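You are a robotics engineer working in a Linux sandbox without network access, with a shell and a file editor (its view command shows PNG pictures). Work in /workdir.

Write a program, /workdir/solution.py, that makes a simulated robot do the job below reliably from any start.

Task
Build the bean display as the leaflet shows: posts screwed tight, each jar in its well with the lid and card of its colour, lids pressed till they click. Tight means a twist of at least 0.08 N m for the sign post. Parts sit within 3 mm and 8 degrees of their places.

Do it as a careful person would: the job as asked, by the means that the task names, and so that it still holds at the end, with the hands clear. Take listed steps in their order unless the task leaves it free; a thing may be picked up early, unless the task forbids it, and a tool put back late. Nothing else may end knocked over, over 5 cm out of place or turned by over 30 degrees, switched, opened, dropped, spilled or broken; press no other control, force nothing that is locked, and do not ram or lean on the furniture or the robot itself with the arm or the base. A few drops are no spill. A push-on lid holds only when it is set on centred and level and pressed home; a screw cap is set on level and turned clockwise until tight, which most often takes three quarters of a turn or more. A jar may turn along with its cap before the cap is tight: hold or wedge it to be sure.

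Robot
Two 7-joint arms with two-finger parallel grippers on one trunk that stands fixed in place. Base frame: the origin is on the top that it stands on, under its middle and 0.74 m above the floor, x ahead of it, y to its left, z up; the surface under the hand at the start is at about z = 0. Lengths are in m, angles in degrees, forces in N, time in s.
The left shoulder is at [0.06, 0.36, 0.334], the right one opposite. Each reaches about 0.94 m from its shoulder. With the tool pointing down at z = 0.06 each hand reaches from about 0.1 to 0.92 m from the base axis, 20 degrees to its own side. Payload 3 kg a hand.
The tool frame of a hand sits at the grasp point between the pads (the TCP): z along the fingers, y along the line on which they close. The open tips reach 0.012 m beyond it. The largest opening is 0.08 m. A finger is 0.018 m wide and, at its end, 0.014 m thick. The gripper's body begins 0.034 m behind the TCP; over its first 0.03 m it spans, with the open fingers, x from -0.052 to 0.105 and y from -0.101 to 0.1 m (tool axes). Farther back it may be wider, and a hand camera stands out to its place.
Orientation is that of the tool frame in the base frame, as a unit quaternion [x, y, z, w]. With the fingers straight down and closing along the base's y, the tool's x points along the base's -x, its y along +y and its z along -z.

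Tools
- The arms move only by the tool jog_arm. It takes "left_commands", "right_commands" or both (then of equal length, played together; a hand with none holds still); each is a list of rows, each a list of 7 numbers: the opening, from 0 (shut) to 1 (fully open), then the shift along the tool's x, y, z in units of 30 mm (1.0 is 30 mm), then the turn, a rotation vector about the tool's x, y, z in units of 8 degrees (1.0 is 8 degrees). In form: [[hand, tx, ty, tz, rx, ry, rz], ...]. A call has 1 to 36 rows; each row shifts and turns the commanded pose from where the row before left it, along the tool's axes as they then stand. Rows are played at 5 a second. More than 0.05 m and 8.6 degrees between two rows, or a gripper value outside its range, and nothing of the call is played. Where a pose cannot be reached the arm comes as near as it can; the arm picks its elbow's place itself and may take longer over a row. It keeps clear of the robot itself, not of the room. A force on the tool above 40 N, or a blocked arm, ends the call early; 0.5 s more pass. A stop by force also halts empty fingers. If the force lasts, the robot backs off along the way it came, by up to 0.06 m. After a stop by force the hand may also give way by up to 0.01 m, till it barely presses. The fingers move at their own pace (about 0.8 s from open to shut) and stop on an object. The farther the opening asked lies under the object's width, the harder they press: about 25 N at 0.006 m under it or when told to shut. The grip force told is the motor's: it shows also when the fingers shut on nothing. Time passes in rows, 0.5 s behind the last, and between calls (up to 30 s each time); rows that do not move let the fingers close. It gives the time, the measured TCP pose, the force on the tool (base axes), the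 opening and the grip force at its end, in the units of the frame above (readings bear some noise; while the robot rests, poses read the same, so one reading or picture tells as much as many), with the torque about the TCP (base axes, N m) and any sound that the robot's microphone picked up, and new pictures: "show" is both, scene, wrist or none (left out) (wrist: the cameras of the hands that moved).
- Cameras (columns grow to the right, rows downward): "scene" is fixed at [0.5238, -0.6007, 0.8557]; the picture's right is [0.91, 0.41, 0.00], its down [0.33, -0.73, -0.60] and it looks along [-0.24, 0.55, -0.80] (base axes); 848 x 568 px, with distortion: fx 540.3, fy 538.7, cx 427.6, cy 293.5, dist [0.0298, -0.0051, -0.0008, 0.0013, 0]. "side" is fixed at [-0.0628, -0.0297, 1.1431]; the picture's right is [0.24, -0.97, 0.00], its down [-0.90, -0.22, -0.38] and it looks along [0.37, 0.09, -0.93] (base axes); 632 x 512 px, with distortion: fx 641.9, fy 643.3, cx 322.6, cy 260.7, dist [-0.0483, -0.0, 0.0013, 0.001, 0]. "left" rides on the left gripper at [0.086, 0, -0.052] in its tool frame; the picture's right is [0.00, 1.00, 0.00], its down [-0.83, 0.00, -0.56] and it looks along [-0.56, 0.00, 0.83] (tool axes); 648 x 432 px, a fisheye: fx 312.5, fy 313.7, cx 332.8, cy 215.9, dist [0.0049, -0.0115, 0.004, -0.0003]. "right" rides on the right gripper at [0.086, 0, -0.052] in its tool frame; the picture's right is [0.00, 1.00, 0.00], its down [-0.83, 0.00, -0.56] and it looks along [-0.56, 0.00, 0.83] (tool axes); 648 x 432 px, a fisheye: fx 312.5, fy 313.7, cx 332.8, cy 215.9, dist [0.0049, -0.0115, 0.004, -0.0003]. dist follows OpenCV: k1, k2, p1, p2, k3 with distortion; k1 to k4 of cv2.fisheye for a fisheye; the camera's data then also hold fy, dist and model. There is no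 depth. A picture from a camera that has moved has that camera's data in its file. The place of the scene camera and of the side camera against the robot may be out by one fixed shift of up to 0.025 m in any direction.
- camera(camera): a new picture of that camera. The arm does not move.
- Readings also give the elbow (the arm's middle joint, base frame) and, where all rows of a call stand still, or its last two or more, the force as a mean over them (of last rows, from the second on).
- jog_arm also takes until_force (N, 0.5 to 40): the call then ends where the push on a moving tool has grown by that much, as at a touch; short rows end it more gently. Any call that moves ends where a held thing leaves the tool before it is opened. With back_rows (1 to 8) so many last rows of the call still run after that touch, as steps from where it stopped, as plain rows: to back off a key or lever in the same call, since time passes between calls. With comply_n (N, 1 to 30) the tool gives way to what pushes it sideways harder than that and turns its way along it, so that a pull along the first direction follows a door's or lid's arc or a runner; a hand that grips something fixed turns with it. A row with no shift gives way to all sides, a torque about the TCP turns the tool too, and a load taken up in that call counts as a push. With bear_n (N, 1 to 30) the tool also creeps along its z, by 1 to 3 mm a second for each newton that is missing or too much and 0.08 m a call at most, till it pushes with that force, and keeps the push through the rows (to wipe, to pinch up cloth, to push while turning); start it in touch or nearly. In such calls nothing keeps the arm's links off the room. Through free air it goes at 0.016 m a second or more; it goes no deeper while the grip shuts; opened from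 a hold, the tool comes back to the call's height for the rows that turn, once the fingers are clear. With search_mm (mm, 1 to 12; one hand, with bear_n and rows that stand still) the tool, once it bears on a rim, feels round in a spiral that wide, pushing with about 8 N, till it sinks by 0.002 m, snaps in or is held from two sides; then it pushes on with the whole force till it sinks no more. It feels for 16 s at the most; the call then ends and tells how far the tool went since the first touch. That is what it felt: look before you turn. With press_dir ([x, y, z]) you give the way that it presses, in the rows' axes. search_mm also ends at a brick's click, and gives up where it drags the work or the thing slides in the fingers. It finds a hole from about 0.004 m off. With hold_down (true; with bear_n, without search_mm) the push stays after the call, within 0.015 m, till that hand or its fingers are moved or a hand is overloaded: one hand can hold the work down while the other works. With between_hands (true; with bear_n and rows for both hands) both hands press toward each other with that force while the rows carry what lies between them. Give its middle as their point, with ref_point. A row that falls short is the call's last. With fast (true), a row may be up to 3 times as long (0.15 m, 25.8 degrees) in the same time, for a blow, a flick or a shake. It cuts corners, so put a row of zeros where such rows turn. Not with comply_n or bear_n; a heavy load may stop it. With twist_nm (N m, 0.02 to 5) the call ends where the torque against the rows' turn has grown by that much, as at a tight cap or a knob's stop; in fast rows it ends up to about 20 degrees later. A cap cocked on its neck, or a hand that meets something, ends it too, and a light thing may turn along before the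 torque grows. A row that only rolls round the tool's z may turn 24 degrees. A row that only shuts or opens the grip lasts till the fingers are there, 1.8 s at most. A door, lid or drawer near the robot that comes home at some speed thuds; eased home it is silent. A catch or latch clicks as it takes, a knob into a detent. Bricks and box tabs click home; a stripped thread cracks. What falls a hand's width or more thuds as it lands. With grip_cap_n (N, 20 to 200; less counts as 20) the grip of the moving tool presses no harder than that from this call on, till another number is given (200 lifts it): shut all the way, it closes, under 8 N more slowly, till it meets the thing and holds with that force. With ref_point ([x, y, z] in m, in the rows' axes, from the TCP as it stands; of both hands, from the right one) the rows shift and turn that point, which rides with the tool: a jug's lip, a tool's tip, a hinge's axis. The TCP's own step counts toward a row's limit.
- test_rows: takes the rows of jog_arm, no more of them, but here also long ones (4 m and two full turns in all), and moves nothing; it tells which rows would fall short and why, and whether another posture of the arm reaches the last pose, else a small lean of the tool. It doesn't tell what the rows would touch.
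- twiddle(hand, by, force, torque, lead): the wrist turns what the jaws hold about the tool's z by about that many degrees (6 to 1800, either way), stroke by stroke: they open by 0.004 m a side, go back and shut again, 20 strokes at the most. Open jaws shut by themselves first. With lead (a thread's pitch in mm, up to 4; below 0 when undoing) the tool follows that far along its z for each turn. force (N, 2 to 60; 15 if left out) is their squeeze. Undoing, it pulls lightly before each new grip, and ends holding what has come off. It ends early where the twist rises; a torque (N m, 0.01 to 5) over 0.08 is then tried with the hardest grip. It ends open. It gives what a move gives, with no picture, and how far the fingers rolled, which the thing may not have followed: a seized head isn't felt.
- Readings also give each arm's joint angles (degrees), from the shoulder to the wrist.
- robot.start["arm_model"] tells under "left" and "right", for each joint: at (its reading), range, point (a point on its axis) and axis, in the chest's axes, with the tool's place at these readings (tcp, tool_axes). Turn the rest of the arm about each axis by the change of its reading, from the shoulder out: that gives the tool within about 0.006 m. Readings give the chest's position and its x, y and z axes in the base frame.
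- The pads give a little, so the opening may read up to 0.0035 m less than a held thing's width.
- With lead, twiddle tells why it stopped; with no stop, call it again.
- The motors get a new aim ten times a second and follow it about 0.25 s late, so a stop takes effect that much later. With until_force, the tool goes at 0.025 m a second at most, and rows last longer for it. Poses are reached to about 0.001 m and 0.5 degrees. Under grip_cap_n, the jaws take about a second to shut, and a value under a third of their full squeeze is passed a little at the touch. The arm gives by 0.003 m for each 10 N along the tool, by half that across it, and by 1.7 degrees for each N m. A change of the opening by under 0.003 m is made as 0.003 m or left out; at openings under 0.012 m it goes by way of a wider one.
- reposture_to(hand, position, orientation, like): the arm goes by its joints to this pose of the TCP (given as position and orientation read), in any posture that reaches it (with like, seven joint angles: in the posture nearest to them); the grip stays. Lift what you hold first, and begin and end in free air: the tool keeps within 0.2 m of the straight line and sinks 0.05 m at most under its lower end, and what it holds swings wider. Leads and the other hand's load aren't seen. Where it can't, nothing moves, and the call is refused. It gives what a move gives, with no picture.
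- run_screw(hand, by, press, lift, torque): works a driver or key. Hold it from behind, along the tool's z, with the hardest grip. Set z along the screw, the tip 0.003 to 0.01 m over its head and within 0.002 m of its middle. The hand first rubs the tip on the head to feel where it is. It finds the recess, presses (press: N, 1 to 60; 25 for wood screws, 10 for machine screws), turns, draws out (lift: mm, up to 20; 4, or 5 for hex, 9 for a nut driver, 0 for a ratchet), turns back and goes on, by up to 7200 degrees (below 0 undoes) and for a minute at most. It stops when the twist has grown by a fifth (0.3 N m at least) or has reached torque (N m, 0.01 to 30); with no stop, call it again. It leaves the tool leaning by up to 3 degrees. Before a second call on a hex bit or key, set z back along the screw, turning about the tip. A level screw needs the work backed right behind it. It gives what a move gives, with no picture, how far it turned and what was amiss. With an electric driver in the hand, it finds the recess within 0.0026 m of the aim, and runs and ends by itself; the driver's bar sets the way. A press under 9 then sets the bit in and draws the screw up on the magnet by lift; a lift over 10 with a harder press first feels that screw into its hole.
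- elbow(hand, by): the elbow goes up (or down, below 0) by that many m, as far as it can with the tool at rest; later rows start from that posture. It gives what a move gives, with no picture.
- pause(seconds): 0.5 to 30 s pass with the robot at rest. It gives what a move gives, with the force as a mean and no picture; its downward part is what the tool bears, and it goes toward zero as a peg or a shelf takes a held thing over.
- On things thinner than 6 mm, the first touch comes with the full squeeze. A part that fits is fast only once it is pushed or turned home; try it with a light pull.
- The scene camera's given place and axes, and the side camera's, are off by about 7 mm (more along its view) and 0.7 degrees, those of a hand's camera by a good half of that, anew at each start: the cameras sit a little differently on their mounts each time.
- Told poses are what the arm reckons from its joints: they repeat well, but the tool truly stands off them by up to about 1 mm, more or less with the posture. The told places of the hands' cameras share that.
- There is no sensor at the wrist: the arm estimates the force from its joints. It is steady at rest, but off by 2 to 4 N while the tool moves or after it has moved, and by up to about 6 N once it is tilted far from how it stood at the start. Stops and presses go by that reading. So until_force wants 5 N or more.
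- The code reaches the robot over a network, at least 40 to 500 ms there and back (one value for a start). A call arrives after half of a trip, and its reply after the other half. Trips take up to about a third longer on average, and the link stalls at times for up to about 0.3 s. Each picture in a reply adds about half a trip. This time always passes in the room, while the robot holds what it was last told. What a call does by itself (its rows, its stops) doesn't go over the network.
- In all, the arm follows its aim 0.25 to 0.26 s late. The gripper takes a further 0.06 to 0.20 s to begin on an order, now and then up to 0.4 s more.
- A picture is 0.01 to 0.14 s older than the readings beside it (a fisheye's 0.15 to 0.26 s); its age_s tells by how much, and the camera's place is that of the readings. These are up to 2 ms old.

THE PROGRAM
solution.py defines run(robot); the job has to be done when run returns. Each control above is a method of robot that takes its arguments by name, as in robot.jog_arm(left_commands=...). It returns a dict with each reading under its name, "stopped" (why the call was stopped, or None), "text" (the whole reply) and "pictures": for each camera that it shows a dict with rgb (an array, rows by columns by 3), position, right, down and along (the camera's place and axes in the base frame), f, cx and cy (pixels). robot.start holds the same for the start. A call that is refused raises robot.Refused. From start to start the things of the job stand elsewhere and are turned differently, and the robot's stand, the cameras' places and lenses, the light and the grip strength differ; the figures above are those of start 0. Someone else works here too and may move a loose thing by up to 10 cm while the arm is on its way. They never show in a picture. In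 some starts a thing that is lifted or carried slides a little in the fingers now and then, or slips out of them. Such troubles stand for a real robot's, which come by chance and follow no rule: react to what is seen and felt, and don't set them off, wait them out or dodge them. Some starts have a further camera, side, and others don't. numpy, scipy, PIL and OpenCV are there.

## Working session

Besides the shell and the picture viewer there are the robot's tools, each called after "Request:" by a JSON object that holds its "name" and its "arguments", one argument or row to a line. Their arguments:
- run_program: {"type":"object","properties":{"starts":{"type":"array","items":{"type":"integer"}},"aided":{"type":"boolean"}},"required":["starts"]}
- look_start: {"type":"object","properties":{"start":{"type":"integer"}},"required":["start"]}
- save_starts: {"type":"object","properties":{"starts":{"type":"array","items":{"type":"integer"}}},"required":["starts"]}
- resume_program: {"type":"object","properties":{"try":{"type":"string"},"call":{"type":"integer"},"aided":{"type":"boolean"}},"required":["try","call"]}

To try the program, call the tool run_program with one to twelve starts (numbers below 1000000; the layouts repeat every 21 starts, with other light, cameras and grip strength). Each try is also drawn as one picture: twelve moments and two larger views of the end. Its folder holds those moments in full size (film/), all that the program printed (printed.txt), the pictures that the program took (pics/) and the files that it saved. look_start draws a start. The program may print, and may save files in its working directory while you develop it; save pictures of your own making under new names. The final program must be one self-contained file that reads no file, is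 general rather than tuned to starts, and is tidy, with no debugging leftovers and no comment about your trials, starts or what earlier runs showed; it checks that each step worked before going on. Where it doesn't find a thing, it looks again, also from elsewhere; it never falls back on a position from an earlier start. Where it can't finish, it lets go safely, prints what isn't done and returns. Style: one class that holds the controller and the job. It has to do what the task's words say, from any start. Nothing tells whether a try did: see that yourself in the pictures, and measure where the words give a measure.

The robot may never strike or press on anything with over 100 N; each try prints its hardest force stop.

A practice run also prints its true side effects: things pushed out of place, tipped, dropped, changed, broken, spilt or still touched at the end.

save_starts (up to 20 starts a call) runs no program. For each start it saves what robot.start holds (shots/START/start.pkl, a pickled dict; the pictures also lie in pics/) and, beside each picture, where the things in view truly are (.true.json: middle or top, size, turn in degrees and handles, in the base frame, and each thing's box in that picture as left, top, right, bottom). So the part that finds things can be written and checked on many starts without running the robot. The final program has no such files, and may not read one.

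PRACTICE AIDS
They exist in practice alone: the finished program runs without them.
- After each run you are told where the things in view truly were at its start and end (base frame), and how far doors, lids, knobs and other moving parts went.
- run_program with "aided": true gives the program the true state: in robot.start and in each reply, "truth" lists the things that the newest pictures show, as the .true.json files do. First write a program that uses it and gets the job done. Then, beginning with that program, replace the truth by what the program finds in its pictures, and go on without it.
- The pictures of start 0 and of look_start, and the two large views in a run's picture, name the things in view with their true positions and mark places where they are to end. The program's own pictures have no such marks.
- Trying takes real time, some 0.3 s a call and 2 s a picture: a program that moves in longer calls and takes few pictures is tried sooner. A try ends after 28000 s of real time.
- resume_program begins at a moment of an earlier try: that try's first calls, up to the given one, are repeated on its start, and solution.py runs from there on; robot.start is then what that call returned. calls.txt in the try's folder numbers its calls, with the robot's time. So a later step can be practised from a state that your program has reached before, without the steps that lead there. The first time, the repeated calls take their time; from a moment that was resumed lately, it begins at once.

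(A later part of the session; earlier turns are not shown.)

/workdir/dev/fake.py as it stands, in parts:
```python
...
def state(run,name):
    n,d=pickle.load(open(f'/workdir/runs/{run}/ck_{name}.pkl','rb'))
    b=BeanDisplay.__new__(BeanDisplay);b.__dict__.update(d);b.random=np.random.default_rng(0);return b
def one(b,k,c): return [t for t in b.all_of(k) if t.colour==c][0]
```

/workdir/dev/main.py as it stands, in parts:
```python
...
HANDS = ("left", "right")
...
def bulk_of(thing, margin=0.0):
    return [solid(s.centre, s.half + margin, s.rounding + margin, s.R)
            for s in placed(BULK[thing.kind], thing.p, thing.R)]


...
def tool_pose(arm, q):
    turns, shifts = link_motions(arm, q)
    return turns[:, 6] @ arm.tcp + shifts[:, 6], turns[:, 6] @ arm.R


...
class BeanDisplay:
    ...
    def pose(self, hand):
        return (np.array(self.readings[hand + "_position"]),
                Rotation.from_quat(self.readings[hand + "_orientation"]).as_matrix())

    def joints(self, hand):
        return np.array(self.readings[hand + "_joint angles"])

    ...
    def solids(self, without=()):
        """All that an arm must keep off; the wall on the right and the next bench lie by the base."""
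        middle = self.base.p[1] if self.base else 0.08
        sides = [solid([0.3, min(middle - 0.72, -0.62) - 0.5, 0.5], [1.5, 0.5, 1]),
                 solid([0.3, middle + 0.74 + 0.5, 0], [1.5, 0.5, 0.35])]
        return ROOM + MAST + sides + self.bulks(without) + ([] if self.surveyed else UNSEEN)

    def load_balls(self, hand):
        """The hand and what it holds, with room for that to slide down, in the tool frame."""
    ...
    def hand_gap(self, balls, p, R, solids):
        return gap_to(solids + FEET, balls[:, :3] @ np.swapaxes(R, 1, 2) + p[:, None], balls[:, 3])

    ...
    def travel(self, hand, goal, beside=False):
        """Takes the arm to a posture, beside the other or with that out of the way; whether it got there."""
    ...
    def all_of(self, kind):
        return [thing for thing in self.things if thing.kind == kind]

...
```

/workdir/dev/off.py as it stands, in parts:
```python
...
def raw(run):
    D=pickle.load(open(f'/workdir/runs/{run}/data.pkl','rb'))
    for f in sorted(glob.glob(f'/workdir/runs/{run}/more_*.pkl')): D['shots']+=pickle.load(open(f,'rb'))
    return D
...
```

View /workdir/runs/031_start66/film.png

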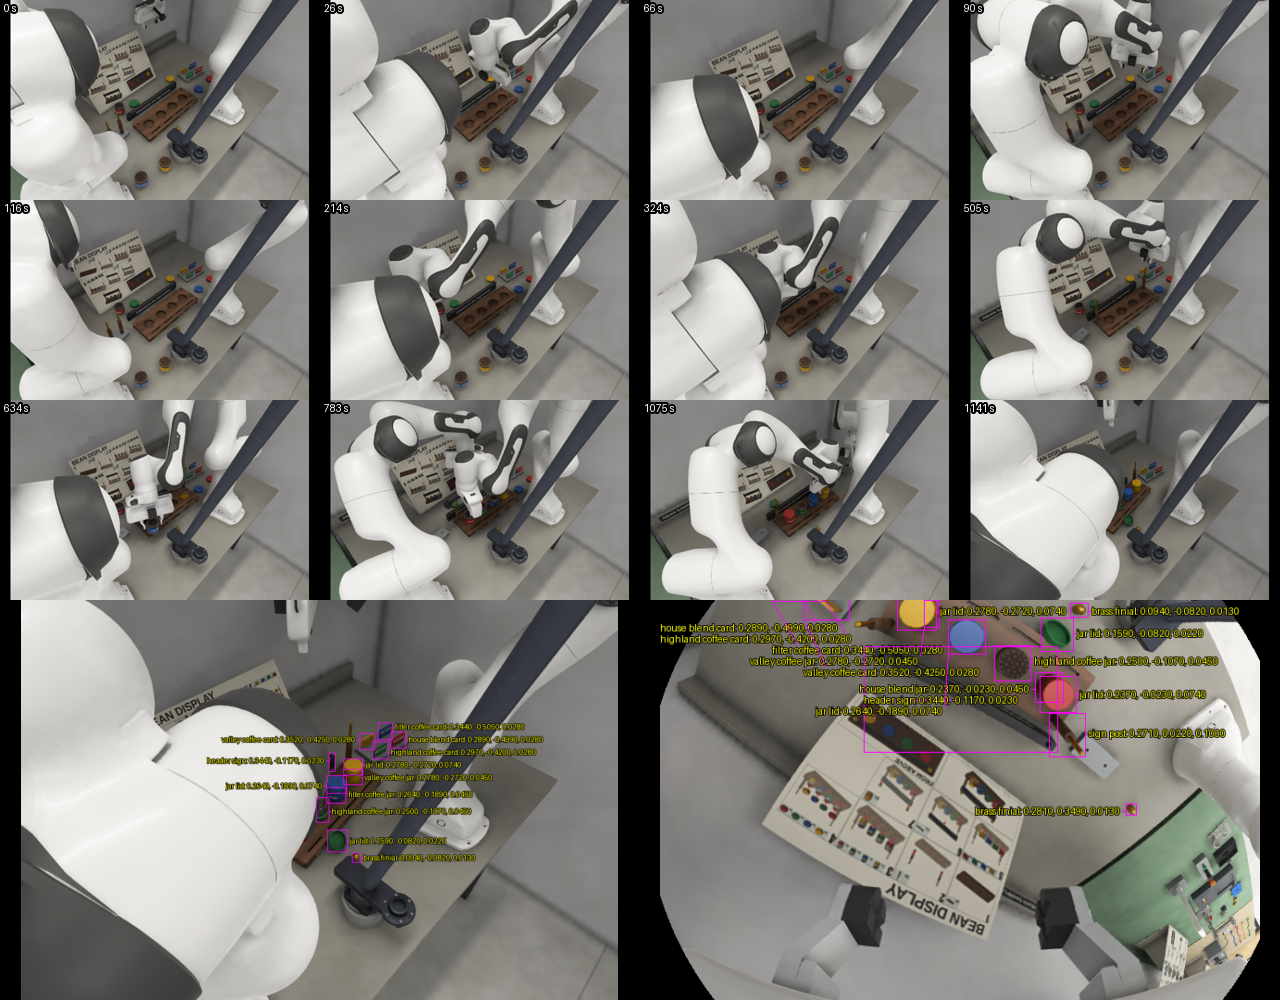

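```bash
cd /workdir && sed -n 41,80p dev/off.py; cat > dev/t.py <<'E'
from off import *
D=raw('031_start66')
for i,s in list(enumerate(D['shots']))[80:]:
    print(i,s['tag'],s['cam'],[(u['name'][:14],np.round(np.array(u['centre'])*1000)) for u in s['truth'] if u['name'].endswith(('jar','sign'))])
    print('    ',[(h,np.round(np.array(s['read'][h+'_position'])*1000),s['read'][h+'_joint angles']) for h in HANDS])
E
python3 dev/t.py | sed 's/array//g'; sed -n '377,410p' runs/031_start66/calls.txt | cut -c1-220
```

```text
        for v in W: mounted(v,m)
        res=np.array([fit([v],Record(**{**vars(base),'p':p,'R':R}),free(.003,.003,.003,0,0,1),(3,2),[]).p-p for v,g in use])
        if verbose: print(h,len(use),m[:3]*1000,m[3:],'base',p*1000,heading(R).round(2),'res',res.std(0)*1000)
        out.append((p,R))
    base.p,base.R=np.mean([o[0] for o in out],0),out[0][1]
    return base
FILES=[f for f in sorted(glob.glob('/workdir/runs/00[78]_*/shots.pkl')) if int(f.split('start')[1].split('/')[0]) not in(2,6,7)]
NAMES={'house':'red','highland':'green','filter':'blue','valley':'yellow'}
def truths(st):
    out=[]
    for t in truth(st):
        k=t['name'].split()[-1];out.append((k,NAMES.get(t['name'].split()[0]),np.array(t['centre']),t['yaw']))
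    return out
def startof(f): return int(f.split('start')[1].split('/')[0])
def crop(v,t,solids=[],size=None,px=230,z=.03):
    c=project(v,t.p+z*UP);d=np.linalg.norm(v.p-t.p);r=(size or .05)*312/d
    sc=px/(2*r);M=np.array([[sc,0,px/2-c[0]*sc],[0,sc,px/2-c[1]*sc]])
    im=cv2.warpAffine(np.clip(v.rgb*1.3,0,255).astype(np.uint8),M,(px,px),flags=cv2.INTER_CUBIC)
    rows,n=showing(v,t,solids)
    if len(rows)>1:
        off,sure,_=find_edges(v,t,rows,2.5);uv=project(v,OUTLINES[t.kind].point[rows]@t.R.T+t.p)
        for u,o,s in zip(uv,off,sure):
            cv2.circle(im,tuple(((M@np.r_[u,1])*16).astype(int)),14,(0,255,255) if s>.4 and abs(o)<1.5 else (255,0,255),-1,cv2.LINE_AA,4)
    return im
def sheet(ims,cols=8,out='/workdir/dev/out/a.png'):
    while len(ims)%cols: ims.append(np.zeros_like(ims[0]))
    cv2.imwrite(out,np.vstack([np.hstack(ims[i:i+cols]) for i in range(0,len(ims),cols)])[...,::-1])
def raw(run):
    D=pickle.load(open(f'/workdir/runs/{run}/data.pkl','rb'))
    for f in sorted(glob.glob(f'/workdir/runs/{run}/more_*.pkl')): D['shots']+=pickle.load(open(f,'rb'))
    return D
def data(run):
    D=raw(run);V=[]
    for s in D['shots']:
        s['pic']['rgb']=cv2.imdecode(s['pic']['rgb'],1)
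        v=mkview(s,D['mount'][s['cam']],D['grey'][s['cam']]);v.tag=s['tag'];v.truth=s['truth'];v.read=s['read'];v.things=pickle.loads(s['things']);v.held={h:None if i is None else v.things[i] for h,i in s['held'].items()};V.append(v)
    return D,V
80 372 right [('house blend ja', ([227., -14.,  45.])), ('highland coffe', ([222., -97.,  45.])), ('filter coffee ', ([ 218., -180.,   45.])), ('valley coffee ', ([ 215., -264.,   45.])), ('header sign', ([ 314., -123.,   23.]))]
     [('left', ([ 216., -264.,   82.]), [41.8, 44.2, 37.1, 103.7, -35.9, 44.7, -85.0]), ('right', ([ 222., -454.,  160.]), [11.3, 17.2, -56.5, 149.6, 23.2, 97.9, -83.9])]
81 373 left [('house blend ja', ([227., -14.,  45.])), ('highland coffe', ([222., -97.,  45.])), ('filter coffee ', ([ 218., -180.,   45.])), ('valley coffee ', ([ 215., -264.,   45.])), ('header sign', ([ 314., -123.,   23.]))]
     [('left', ([ 216., -264.,   82.]), [41.8, 44.3, 37.1, 103.7, -35.9, 44.7, -85.0]), ('right', ([ 222., -454.,  160.]), [11.3, 17.2, -56.5, 149.6, 23.2, 97.9, -83.9])]
82 379 right [('house blend ja', ([227., -14.,  45.])), ('highland coffe', ([222., -97.,  45.])), ('filter coffee ', ([ 218., -180.,   45.])), ('valley coffee ', ([ 215., -265.,   45.])), ('header sign', ([ 314., -123.,   23.]))]
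     [('left', ([ 216., -264.,  144.]), [38.6, 38.1, 41.6, 104.4, -31.3, 50.0, -87.7]), ('right', ([ 222., -454.,  160.]), [11.3, 17.2, -56.5, 149.6, 23.2, 97.9, -83.9])]
83 380 left [('house blend ja', ([227., -14.,  45.])), ('highland coffe', ([222., -97.,  45.])), ('filter coffee ', ([ 218., -180.,   45.])), ('valley coffee ', ([ 215., -265.,   45.])), ('header sign', ([ 314., -123.,   23.]))]
     [('left', ([ 216., -264.,  144.]), [38.6, 38.1, 41.6, 104.4, -31.3, 50.0, -87.7]), ('right', ([ 222., -454.,  160.]), [11.3, 17.2, -56.5, 149.6, 23.2, 97.9, -83.9])]
84 386 right [('house blend ja', ([237., -23.,  45.])), ('highland coffe', ([ 250., -107.,   45.])), ('filter coffee ', ([ 264., -189.,   45.])), ('valley coffee ', ([ 278., -272.,   45.])), ('header sign', ([ 344., -117.,   23.]))]
     [('left', ([454., 217., 885.]), [18.9, -20.0, 0.6, 70.0, 0.6, 85.0, -0.1]), ('right', ([379., -39.,  81.]), [38.4, 17.3, 5.0, 136.7, 8.6, 39.7, 21.3])]
85 396 left [('house blend ja', ([237., -23.,  45.])), ('highland coffe', ([ 250., -107.,   45.])), ('filter coffee ', ([ 264., -189.,   45.])), ('valley coffee ', ([ 278., -272.,   45.])), ('header sign', ([ 344., -117.,   23.]))]
     [('left', ([297.,  79., 166.]), [6.2, 11.8, 15.7, 146.2, 60.1, 80.7, -56.5]), ('right', ([222., -97., 121.]), [52.7, -7.6, 4.7, 163.0, 7.1, 39.0, 9.0])]
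86 397 right [('house blend ja', ([237., -23.,  45.])), ('highland coffe', ([ 250., -107.,   45.])), ('filter coffee ', ([ 264., -189.,   45.])), ('valley coffee ', ([ 278., -272.,   45.])), ('header sign', ([ 344., -117.,   23.]))]
     [('left', ([297.,  79., 166.]), [6.2, 11.8, 15.8, 146.3, 60.1, 80.7, -56.5]), ('right', ([222., -97., 121.]), [52.7, -7.6, 4.7, 163.0, 7.1, 39.0, 9.0])]
377 1081.7 s jog_arm
378 1084.7 s jog_arm
379 1085.8 s jog_arm
380 1087.1 s jog_arm
381 1090.2 s jog_arm
382 1092.4 s reposture_to
383 1094.8 s reposture_to
384 1097.2 s reposture_to
385 1099.3 s reposture_to
386 1100.4 s jog_arm
387 1102.7 s jog_arm
388 1105.1 s jog_arm
389 1106.6 s jog_arm
390 1109.5 s jog_arm
391 1111.7 s reposture_to
392 1113.2 s reposture_to
393 1115.0 s jog_arm
394 1117.5 s reposture_to
395 1119.5 s reposture_to
396 1120.6 s jog_arm
397 1121.9 s jog_arm
398 1125.0 s jog_arm
399 1130.0 s jog_arm
400 1131.4 s jog_arm
401 1134.3 s jog_arm
402 1136.1 s reposture_to
403 1138.5 s reposture_to
404 1141.2 s reposture_to
```

```bash
cd /workdir && cat > dev/t.py <<'E'
from fake import *
b=state('031_start66','380')
print([ (t.kind,(t.p*1000).round()) for t in b.things if t.kind in('post','base','sign')])
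lid=one(b,'lid','green');site=[s for s in b.sites if (s.kind,s.colour)==('lid','green')][0]
plan=b.plan(lid,site,b.solids([lid]))
b.opening['right']=.052+plan.play
def hop(hand,q,*a):
    a=b.joints(hand);d=np.linspace(a,q,41);p,R=tool_pose(b.arms[hand],d)
    post=b.all_of('post')
    print(hand,a.round(),q.round(),(p[-1]*1000).round())
    for t in post: print('  gap',(b.hand_gap(b.load_balls(hand),p,R,bulk_of(t))*1000).round().astype(int))
    b.readings[hand+'_joint angles']=q;b.readings[hand+'_position']=p[-1];b.readings[hand+'_orientation']=Rotation.from_matrix(R[-1]).as_quat()
    return True
b.hop=hop
print(b.pose('left'),b.pose('right'))
b.travel(plan.hand,plan.above)
E
python3 dev/t.py | sed 's/array//g'
```

```text
[('base', ([ 216., -139.,    0.])), ('post', ([268.,  24.,  28.])), ('post', ([ 252., -306.,   28.])), ('sign', ([ 314., -123.,    0.]))]
(([ 0.22, -0.26,  0.14]), ([[ 1.  , -0.05, -0.01],
       [-0.05, -1.  ,  0.  ],
       [-0.01,  0.  , -1.  ]])) (([ 0.22, -0.45,  0.16]), ([[-0.91,  0.06, -0.42],
       [-0.38,  0.34,  0.86],
       [ 0.19,  0.94, -0.28]]))
left [ 39.  38.  42. 104. -31.  50. -88.] [ 28.   8.  10.  69. -11.  77. -64.] [594. -10. 666.]
  gap [35 51 60 60 60 60 60 60 60 60 60 60 60 60 60 60 60 60 60 60 60 60 60 60 60 60 60 60 60 60 60 60 60 60 60 60 60 60 60 60 60]
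  gap [13  6 -6  1 18 35 53 60 60 60 60 60 60 60 60 60 60 60 60 60 60 60 60 60 60 60 60 60 60 60 60 60 60 60 60 60 60 60 60 60 60]
left [ 28.   8.  10.  69. -11.  77. -64.] [ 20. -20.   0.  70.   0.  85.   0.] [454. 217. 885.]
  gap [60 60 60 60 60 60 60 60 60 60 60 60 60 60 60 60 60 60 60 60 60 60 60 60 60 60 60 60 60 60 60 60 60 60 60 60 60 60 60 60 60]
  gap [60 60 60 60 60 60 60 60 60 60 60 60 60 60 60 60 60 60 60 60 60 60 60 60 60 60 60 60 60 60 60 60 60 60 60 60 60 60 60 60 60]
right [ 11.  17. -56. 150.  23.  98. -84.] [ 26.   7. -28. 144.  11.  76. -27.] [ 353. -347.  142.]
  gap [60 60 60 60 60 60 60 60 60 60 60 60 60 60 60 60 60 60 60 60 60 60 60 60 60 60 60 60 60 60 60 60 60 60 60 60 60 60 60 60 60]
  gap [60 60 60 60 60 60 60 60 60 60 60 60 60 60 60 60 60 60 60 60 60 60 60 60 60 60 60 60 60 60 60 60 60 60 60 60 60 60 60 60 60]
right [ 26.   7. -28. 144.  11.  76. -27.] [ 38.  17.   5. 137.   9.  40.  21.] [379. -39.  81.]
  gap [60 60 60 60 60 60 60 60 60 60 60 60 60 60 60 60 60 60 60 60 60 60 60 60 60 60 60 60 60 60 60 60 60 60 60 60 60 60 60 60 60]
  gap [60 60 60 60 60 60 60 60 60 60 60 60 60 60 60 60 60 60 60 60 60 60 60 60 60 60 60 60 60 60 60 60 60 60 60 60 60 60 60 60 60]
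```

```bash
cd /workdir && cat dev/p4_look.py; sed -n 349,364p dev/p2_vision.py; cat dev/watchtest.py
```

```text
    # ------------------------------------------------------------------------------------- looking

    def look(self, hand):
        """A new picture from a hand's camera, taken once the arm has settled."""
        picture = self.stand(hand, 2, show="wrist")["pictures"][hand]
        rgb = picture["rgb"].astype(np.float32)
        if hand not in self.grey:
            tints = rgb[20:280:4, 80:-80:4].reshape(-1, 3) + 1
            self.grey[hand] = np.median(tints / tints[:, 1:2], 0)
        axes = np.array([picture["right"], picture["down"], picture["along"]]).T
        view = Record(hand=hand, rgb=rgb / self.grey[hand], maps={}, told_p=np.array(picture["position"]),
                      told_R=Rotation.from_matrix(axes).as_matrix(), lens=np.r_[picture["dist"][::-1], 1],
                      focal=np.array([picture["f"], picture["fy"]]), centre=np.array([picture["cx"], picture["cy"]]),
                      solids=placed(hand_solids(self.width(hand)), *self.pose(hand))
                      + self.robot_solids(hand) + self.arm_solids(hand, 3))
        return mounted(view, self.mount[hand])

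    def arm_solids(self, hand, last):
        """An arm's links, up to some last one, as they stand in the way of a camera."""
        arm = self.arms[hand]
        return [solid(centre, [0.85 * radius] * 3, 0.85 * radius) for centre, radius, link
                in zip(link_balls(arm, self.joints(hand)[None])[0], arm.balls[:, 3], arm.link) if link <= last]

    def robot_solids(self, hand):
        """The rest of the robot, as it stands in the way of a hand's camera."""
        mate = self.mate(hand)
        return (FEET + MAST + self.arm_solids(mate, 6)
                + placed(hand_solids(self.width(mate)) + HAND_FITTINGS, *self.pose(mate)))

    def look_from(self, hand, eyes, R, penalty=0.0, other=False):
        """The view from the best of some camera places, or None. The other arm stays if it is to count."""
        beside = other is not False
        q, cost = self.postures_for(hand, eyes - R @ CAMERA_AT, R, self.solids(), other)
        cost = np.where(cost < 1.6 + beside, cost + penalty + np.linalg.norm(q - self.joints(hand), axis=1) / 250, np.inf)
        order = np.argsort(cost)[:np.isfinite(cost).sum()]
        clear = (q[i] for i in order if self.posture_gap(hand, q[i:i + 1], other)[0] > 0.015)
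        for posture in itertools.islice(clear, 4):
            if self.travel(hand, posture, beside):
                return self.look(hand)
        return None

    def look_at(self, hand, target, distance, unlike=(), pitches=(0, 17, 34)):
        """A view of a point, with the camera turned otherwise than in the given views; or None."""
        R = np.array([pointing_down(yaw, pitch) for yaw in range(0, 360, 30) for pitch in pitches])
        along = R @ CAMERA_ALONG
        eyes = target - distance * along
        penalty = np.where(hidden(target, eyes, FEET + MAST + self.bulks(within=target)), np.inf, 0.0)
        for view in unlike:
            penalty += 3 * np.exp(-((along - view.R[:, 2]) ** 2).sum(1) / 0.15
                                  - ((R[:, :, 1] - view.R[:, 0]) ** 2).sum(1) / 1.5)
        return self.look_from(hand, eyes, R, penalty, self.held[self.mate(hand)] is not None)

    def look_down(self, hand, x, y, z, pitch):
        return self.look_from(hand, np.array([[x, y, z]]), pointing_down(0, pitch)[None])

    def watch(self, hand, things):
        """A view by the other hand's camera of what is under a hand, across that hand's own view; or None."""
        mate = self.mate(hand)
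        if self.watcher == mate:
            return self.look(mate)
        points = np.vstack([OUTLINES[thing.kind].point @ thing.R.T + thing.p for thing in things])
        points = points[self.random.choice(len(points), 60)]
        solids = self.robot_solids(mate) + self.bulks(things)
        facing = np.array([pointing_down(yaw, pitch) for yaw in range(0, 360, 20) for pitch in (65, 78, 91, 104)] * 3)
        distance, along = np.repeat([0.21, 0.29, 0.38], len(facing) // 3), facing @ CAMERA_ALONG
        eyes = points.mean(0) - distance[:, None] * along
        blind = np.array([hidden(eye, points, solids).mean() for eye in eyes])
        penalty = 8 * blind + 8 * distance - 3 * np.abs(along @ self.pose(hand)[1][:, 1])
        order, rolls = np.argsort(penalty)[:(blind < 0.75).sum()], spin(unit(CAMERA_ALONG), range(0, 360, 45))
        for first in range(0, len(order), 24):
            some = np.repeat(order[first:first + 24], len(rolls))
            view = self.look_from(mate, eyes[some], facing[some] @ np.resize(rolls, (len(some), 3, 3)), penalty[some],
                                  np.array([self.joints(hand), self.stance.above, self.stance.below]))
            if view:
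                self.watcher = mate
                return view
        return None

    def register(self, view):
        """Shifts a view by what the base shows its place to be off."""
        solids = self.bulks([self.base]) + [piece for thing in self.in_hands() for piece in bulk_of(thing, 0.003)]
        seen = fit([view], self.base, free(0.001, 0.001, 0.0007, 0.15, 0.15, 0.2), 0.003, solids)
        if seen.match > 0.5 and seen.cover > 0.08:
            turn = self.base.R @ seen.R.T
            view.p, view.R = self.base.p + turn @ (view.p - seen.p), turn @ view.R
        return view

    # ----------------------------------------------------------------------------------- the survey

    def sight_base(self, view, base):
        seen = fit([view], base, free(0.02, 0.02, 0.02, 2, 2, 3), 0.016, [])
        return seen if seen.match > 0.7 and seen.cover > 0.55 else None

    def find_base(self):
        for hand, x, y in (("right", 0.26, -0.02), ("left", 0.26, 0.1), ("right", 0.36, -0.2), ("left", 0.38, 0.0)):
            view = self.look_down(hand, x, y, 0.42, 34)
            seen = view and self.sight_base(view, find_bar([view], "base", "wood", BASE_HALF, BASE_TOP))
            if seen:
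                self.base = part("base", seen.p * [1, 1, 0], spin(UP, heading(seen.R)))
                self.things.append(self.base)
                return view
        raise RuntimeError("the base was not found")

    def survey_side(self, hand, views):
        """Adds views of the base from all round and of one side of the table; calibrates the camera on them."""
        side, middle = SIDE[hand], self.base.p[1]
        for _ in range(5):
            view = self.look_at(hand, self.base.p + BASE_TOP * UP, 0.3, [v for v in views if v.hand == hand])
            views += [view] if view else []
        for place in ((0.18, side * 0.14, 0.34, 34), (0.42, middle + side * 0.08, 0.40, 10),
                      (0.44, middle + side * 0.33, 0.38, 25), (0.26, middle + side * 0.48, 0.36, 34)):
            view = self.look_down(hand, *place)
            views += [view] if view else []
        own = [view for view in views if view.hand == hand]
        sightings = [(view, seen) for view in own if (seen := self.sight_base(view, self.base))]
        if len(sightings) < 3:
            raise RuntimeError(f"the {hand} camera could not be calibrated on the base")
        self.mount[hand], p, R = solve_mount(*zip(*sightings))
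        for view in own:
            mounted(view, self.mount[hand])
        return p, R

    def identify(self, views, wanted, found):
        """Adds the wanted parts that the views show to those found, and returns those still wanted."""
        missing = []
        for kind, colour, count in wanted:
            places = [thing for thing in search(views, kind, colour, bulk_of(self.base))
                      if certainty(thing) > (0.7 if kind == "disc" else 0.45)]
            if len(places) < count:
                missing.append((kind, colour, count))
            else:
                found += places[:count]
        return missing

    def sweep(self):
        """Closer views of the table, spot by spot."""
        for x, y in ((0.47, -0.1), (0.1, 0.15), (0.1, -0.15), (0.35, -0.33), (0.35, 0.33), (0.5, 0.25),
                     (0.15, 0.42), (0.15, -0.42), (0.5, -0.4), (0.5, 0.45)):
            target = np.array([x, self.base.p[1] + y, 0.03])
            views = [self.look_at(hand, target, 0.34, pitches=(5, 17)) for hand in HANDS]
            yield [view for view in views if view]

    def survey(self):
        """Finds the base, calibrates both cameras, finds all the parts and reads the leaflet."""
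        for hand in HANDS:
            p = self.aim[hand][0]
            self.move(hand, np.array([min(p[0], 0.5), p[1], max(p[2], 0.33)]), step=0.04)
        views = [self.find_base()]
        poses = [self.survey_side(hand, views) for hand in reversed(HANDS)]
        self.base.p = np.mean([p for p, _ in poses], 0)
        self.base.R = spin(UP, np.mean([heading(R) for _, R in poses]))
        found, further = [], self.sweep()
        missing = self.identify(views, WANTED, found)
        while missing and (more := next(further, None)) is not None:
            views += more
            missing = self.identify(views, missing, found)
        if missing:
            raise RuntimeError("not found: " + ", ".join(f"{colour or 'a'} {kind}" for kind, colour, _ in missing))
        self.things += [thing for thing in found if thing.kind != "disc"]
        self.read_leaflet([thing for thing in found if thing.kind == "disc"])
        posts, cards = self.all_of("post"), self.all_of("card")
        for kind, contents, lengthwise in (("holder", posts, posts[0].p - posts[1].p),
                                           ("rack", cards, sum(card.R[:, 1] for card in cards))):
            self.things.append(part(kind, *midway(contents, lengthwise)))
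            for thing in contents:
                thing.host = self.things[-1]
                self.berths.append(altered(thing))
        self.surveyed = True

    def read_leaflet(self, discs):
        """Takes the colours' order, from left to right, and the leaflet's own place from its view from above."""
        discs = sorted(discs, key=lambda disc: -disc.p[1])
        if any(abs(np.linalg.norm(a.p - b.p) - DISC_PITCH) > 0.005 for a, b in zip(discs, discs[1:])):
            raise RuntimeError("the leaflet could not be read")
        self.order = [disc.colour for disc in discs]
        p, R = midway(discs, discs[0].p - discs[-1].p)
        self.things.append(part("leaflet", p - R @ DISCS_AT, R))

    def all_of(self, kind):
        return [thing for thing in self.things if thing.kind == kind]
def search(views, kind, colour, solids, fallen=False):
    """The places of a kind and colour that the views agree on, the surest first."""
    if kind == "sign":
        rough = find_bar(views, "sign", "dark", SIGN_HALF[:2], 2 * SIGN_HALF[2])
        spotted = [part("sign", rough.p + shift * rough.R[:, 0], rough.R) for shift in (0, 0.009, -0.009, 0.018, -0.018)]
    else:
        spotted = [thing for view in views for thing in spot(view, kind, colour, solids, fallen)]
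    tried, found = [], []
    for thing in sorted(spotted, key=certainty, reverse=True):
        if all(np.linalg.norm(thing.p - other.p) > 0.005 for other in tried + found) and len(found) < 8 + 8 * fallen:
            tried.append(thing)
            near = sorted(views, key=lambda view: np.linalg.norm(view.p - thing.p))[:12]
            near = [view for view in near if np.linalg.norm(view.p - thing.p) < 0.6] or near
            found.append(fit(near, thing, sliding(thing, 0.005), 0.005, solids))
    found.sort(key=certainty, reverse=True)
    return [t for i, t in enumerate(found) if all(np.linalg.norm(t.p - other.p) > 0.018 for other in found[:i])]
from fake import *
def setq(b,h,q):
    p,R=tool_pose(b.arms[h],np.array(q,float)[None]);b.readings[h+'_joint angles']=list(q);b.readings[h+'_position']=p[0];b.readings[h+'_orientation']=Rotation.from_matrix(R[0]).as_quat();b.aim[h]=(p[0],R[0])
for st in sys.argv[1:]:
    if "_" in st: b=state(st,"survey");b.sites=[]
    else: b,T=world(int(st))
    b.trail={h:[] for h in HANDS};b.watcher=None;b.berths=[altered(t) for t in b.things if t.kind in("card","post")]
    t0=time.time();out=[];b.lay_out()
    def hop(h,q,n=2):
        setq(b,h,q);b.trail[h].append(q);b.hops+=1;b.watcher=None if b.watcher==h else b.watcher;return True
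    b.hop=hop;b.hops=0
    def look(h):
        p,R=b.pose(h);return Record(p=p+R@CAMERA_AT,R=R,hand=h)
    b.look=look
    def carry_out(t,pl):
        b.stance=pl.put
        final=any(pl.site is s for s in b.sites);h=pl.hand;m=b.mate(h);how=HANDLING[t.kind]
        q0={k:b.joints(k) for k in HANDS};b.opening[h]=max(how.width+pl.play,NARROWEST);ok=BeanDisplay.travel(b,h,pl.above);dbg=(b.posture_gap(h,pl.above[None]),np.round(b.joints(m)))
        if not ok: pickle.dump((q0,h,pl.above,{k:v for k,v in vars(b).items() if not callable(v)}),open(f'out/stuck_{st}.pkl','wb'))
        t.grip=pl.grip;b.held[h]=t;b.readings[h+'_width']=how.width-.0004
        ok2=BeanDisplay.travel(b,h,pl.put.above)
        if not(ok and ok2): out.append(f'TRAVELFAIL{ok}{ok2} {pl.above.round()} {pl.put.above.round()} {dbg}')
        p,R=tool_at(pl.site,pl.grip,pl.put.turn)
        q=solve_arm(b.arms[h],pl.put.above[None],(p+(how.depth+HOVER)*UP)[None],R[None],12,False)[0][0];setq(b,h,q);b.in_hands()
        t1=time.time();v=b.watch(h,[t,pl.site]);dt=time.time()-t1
        s=f"{t.kind[:2]}{'' if final else '*'}:{h[0]}{-pitch_of(pl.grip)} c{pl.cost:.0f} s{strain(b.arms[h],pl.put.above):.1f} "
        if v:
            sol=b.robot_solids(m)+b.arm_solids(m,3)+b.bulks([t])+placed(hand_solids(.08),*b.pose(m))
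            vis=[1-hidden(v.p,OUTLINES[t.kind].point@u.R.T+u.p,sol).mean() for u in (t,pl.site)]
            d=t.p-v.p;s+=f"[d{np.linalg.norm(d)*100:.0f} x{abs(unit(d)@R[:,1])*10:.0f} v{vis[0]*10:.0f}/{vis[1]*10:.0f}]"
        else: s+='[NONE]'
        out.append(s+(f' {dt:.0f}s' if dt>6 else ''))
        setq(b,h,pl.put.above);b.held[h]=None;b.readings[h+'_width']=b.opening[h]=max(how.width+RELEASE_PLAY,NARROWEST)
        t.p,t.R,t.host,t.parked=pl.site.p,pl.site.R,pl.site.host,not final and t.kind=='post';return True
    P={h:b.pose(h) for h in HANDS}
    def drag(h,host,shift):
        b.displace(host,host.p+shift,host.R);out.append(f'SLIDE {host.kind} {(shift*1000).round()[:2]}')
    b.carry_out=carry_out;b.drag=drag
    for n in 'finish reach set_opening track_base descend rise refind_base'.split(): setattr(b,n,lambda *a,**k:True)
    for h in HANDS: setq(b,h,FOLDED)
    b.make_room()
    for k in STEPS:
        if k=='card': b.slide_rack()
        try: b.do_step(k)
        except RuntimeError as e: out.append('FAIL '+k+str([(t.p*1000).round()[:2] for t in b.all_of(k) if root(t) is not b.base]))
    print(st,b.base.p[:2],round(time.time()-t0),'s',b.hops,'hops',' | '.join(out),flush=True)
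```

```bash
cd /workdir && rm -rf runs/030_* && grep -n "view.rgb\|paint_map" dev/p*.py | cut -c1-170; ls runs/031_start66/pics | tail -4; cat dev/show.py; cat dev/bench.py | head -30
```

```text
dev/p2_vision.py:129:def paint_map(view, paint):
dev/p2_vision.py:133:            view.maps["hsv"] = cv2.split(cv2.cvtColor(cv2.GaussianBlur(view.rgb, (0, 0), 0.7), cv2.COLOR_RGB2HSV))
dev/p2_vision.py:179:    size = np.array(view.rgb.shape[1::-1])
dev/p2_vision.py:204:    profile = sum(sample(view.rgb, line + shift * along[:, None]) for shift in (-0.7, 0, 0.7)) / 3
dev/p2_vision.py:211:        likeness = sample(paint_map(view, thing.colour if paint == "own" else paint), line[these])
dev/p2_vision.py:282:        total, count = total + seen * np.log(0.1 + sample(paint_map(view, paint), pixels)), count + seen
dev/p2_vision.py:329:    mask = paint_map(view, colour if paint == "own" else paint) > 0.5
444_left.json
444_left.png
445_right.json
445_right.png
from off import *
# show.py run idx... : raw views with outline overlay of things near the hand
D,V=data(sys.argv[1]);ims=[]
for i in sys.argv[2:]:
    bare=i.endswith('r');v=V[int(i.rstrip('r'))]
    b=BeanDisplay.__new__(BeanDisplay);b.things=v.things;b.held={h:None for h in HANDS}
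    im=cv2.resize(np.clip(v.rgb*1.15,0,255).astype(np.uint8),None,fx=1.25,fy=1.25,interpolation=cv2.INTER_CUBIC)
    for t in [] if bare else v.things:
        if t.kind in OUTLINES and np.linalg.norm(t.p-v.p)<.35:
            rows,n=showing(v,t,b.bulks([t]))
            if len(rows)>5:
                off,sure,_=find_edges(v,t,rows,2.5)
                for u,o,s in zip(project(v,OUTLINES[t.kind].point[rows]@t.R.T+t.p),off,sure):
                    cv2.circle(im,tuple((((u+.5)*1.25-.5)*16).astype(int)),10,(0,255,255) if s>.4 and abs(o)<1.5 else (255,0,255),-1,cv2.LINE_AA,4)
    cv2.putText(im,f'{i} call {v.tag} {v.hand}',(5,20),0,.6,(255,255,0),1);ims.append(im)
sheet(ims,min(2,len(ims)))
"""cases(run) yields the two-view situations of a logged run, rebuilt exactly."""
from off import *
import re,os,copy
from fake import state
HALF={'post':.072,'jar':.031,'lid':.0075,'card':.023,'sign':.0225,'finial':.013}
def cases(run):
    D=raw(run);S=D['shots']
    ck=sorted(glob.glob(f'/workdir/runs/{run}/ck_[0-9]*.pkl'))[0].split('ck_')[1][:-4]
    b=state(run,ck);b.sites=[];b.berths=[];b.mount=D['mount'];b.grey=D['grey']
    def view(i):
        s=S[i];b.readings=s['read'];pic={**s['pic'],'rgb':cv2.imdecode(s['pic']['rgb'],1)}
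        b.things=pickle.loads(s['things']);b.base=b.things[0];b.held={h:None if j is None else b.things[j] for h,j in s['held'].items()}
        b.stand=lambda *a,**k:{'pictures':{s['cam']:pic}}
        return b.look(s['cam'])
    for line in open(f'/workdir/runs/{run}/log.txt'):
        if '== ' in line: name=line.split('== ')[1].split(' [')[0].split();kind=name[-1]
        m=re.match(r'\s+#(\d+) (take_aim|seen_in|finish|sight_\w+) v(\d)',line)
        if not m: continue
        i,who,n=int(m[1]),m[2],int(m[3]);hand=S[i]['cam']
        across=view(i-1) if n==2 else None
        own=view(i);b.track_base(own);views=[own]+([b.register(across)] if across else [])
        thing=b.held[hand] or min(b.all_of(kind),key=lambda t:np.linalg.norm((t.p-b.pose(hand)[0])[:2]))
        c=thing.p+thing.R[:,2]*HALF[kind]
        T=[u for sh in S[i-n+1:i+1] for u in sh['truth'] or [] if u['name'].split()[-1]==kind and np.linalg.norm(u['centre']-c)<.04]
        u=min(T,key=lambda u:np.linalg.norm(u['centre']-c)) if T else None
        yield Record(run=run,i=i,who=who,hand=hand,kind=kind,b=b,views=views,thing=thing,true=None if u is None else np.array(u['centre']),tilt=None if u is None else u['tilt'])
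def centre(t): return t.p+t.R[:,2]*HALF[t.kind]
def per_view(views,t,solids):
    out=[]
    for v in views:
```

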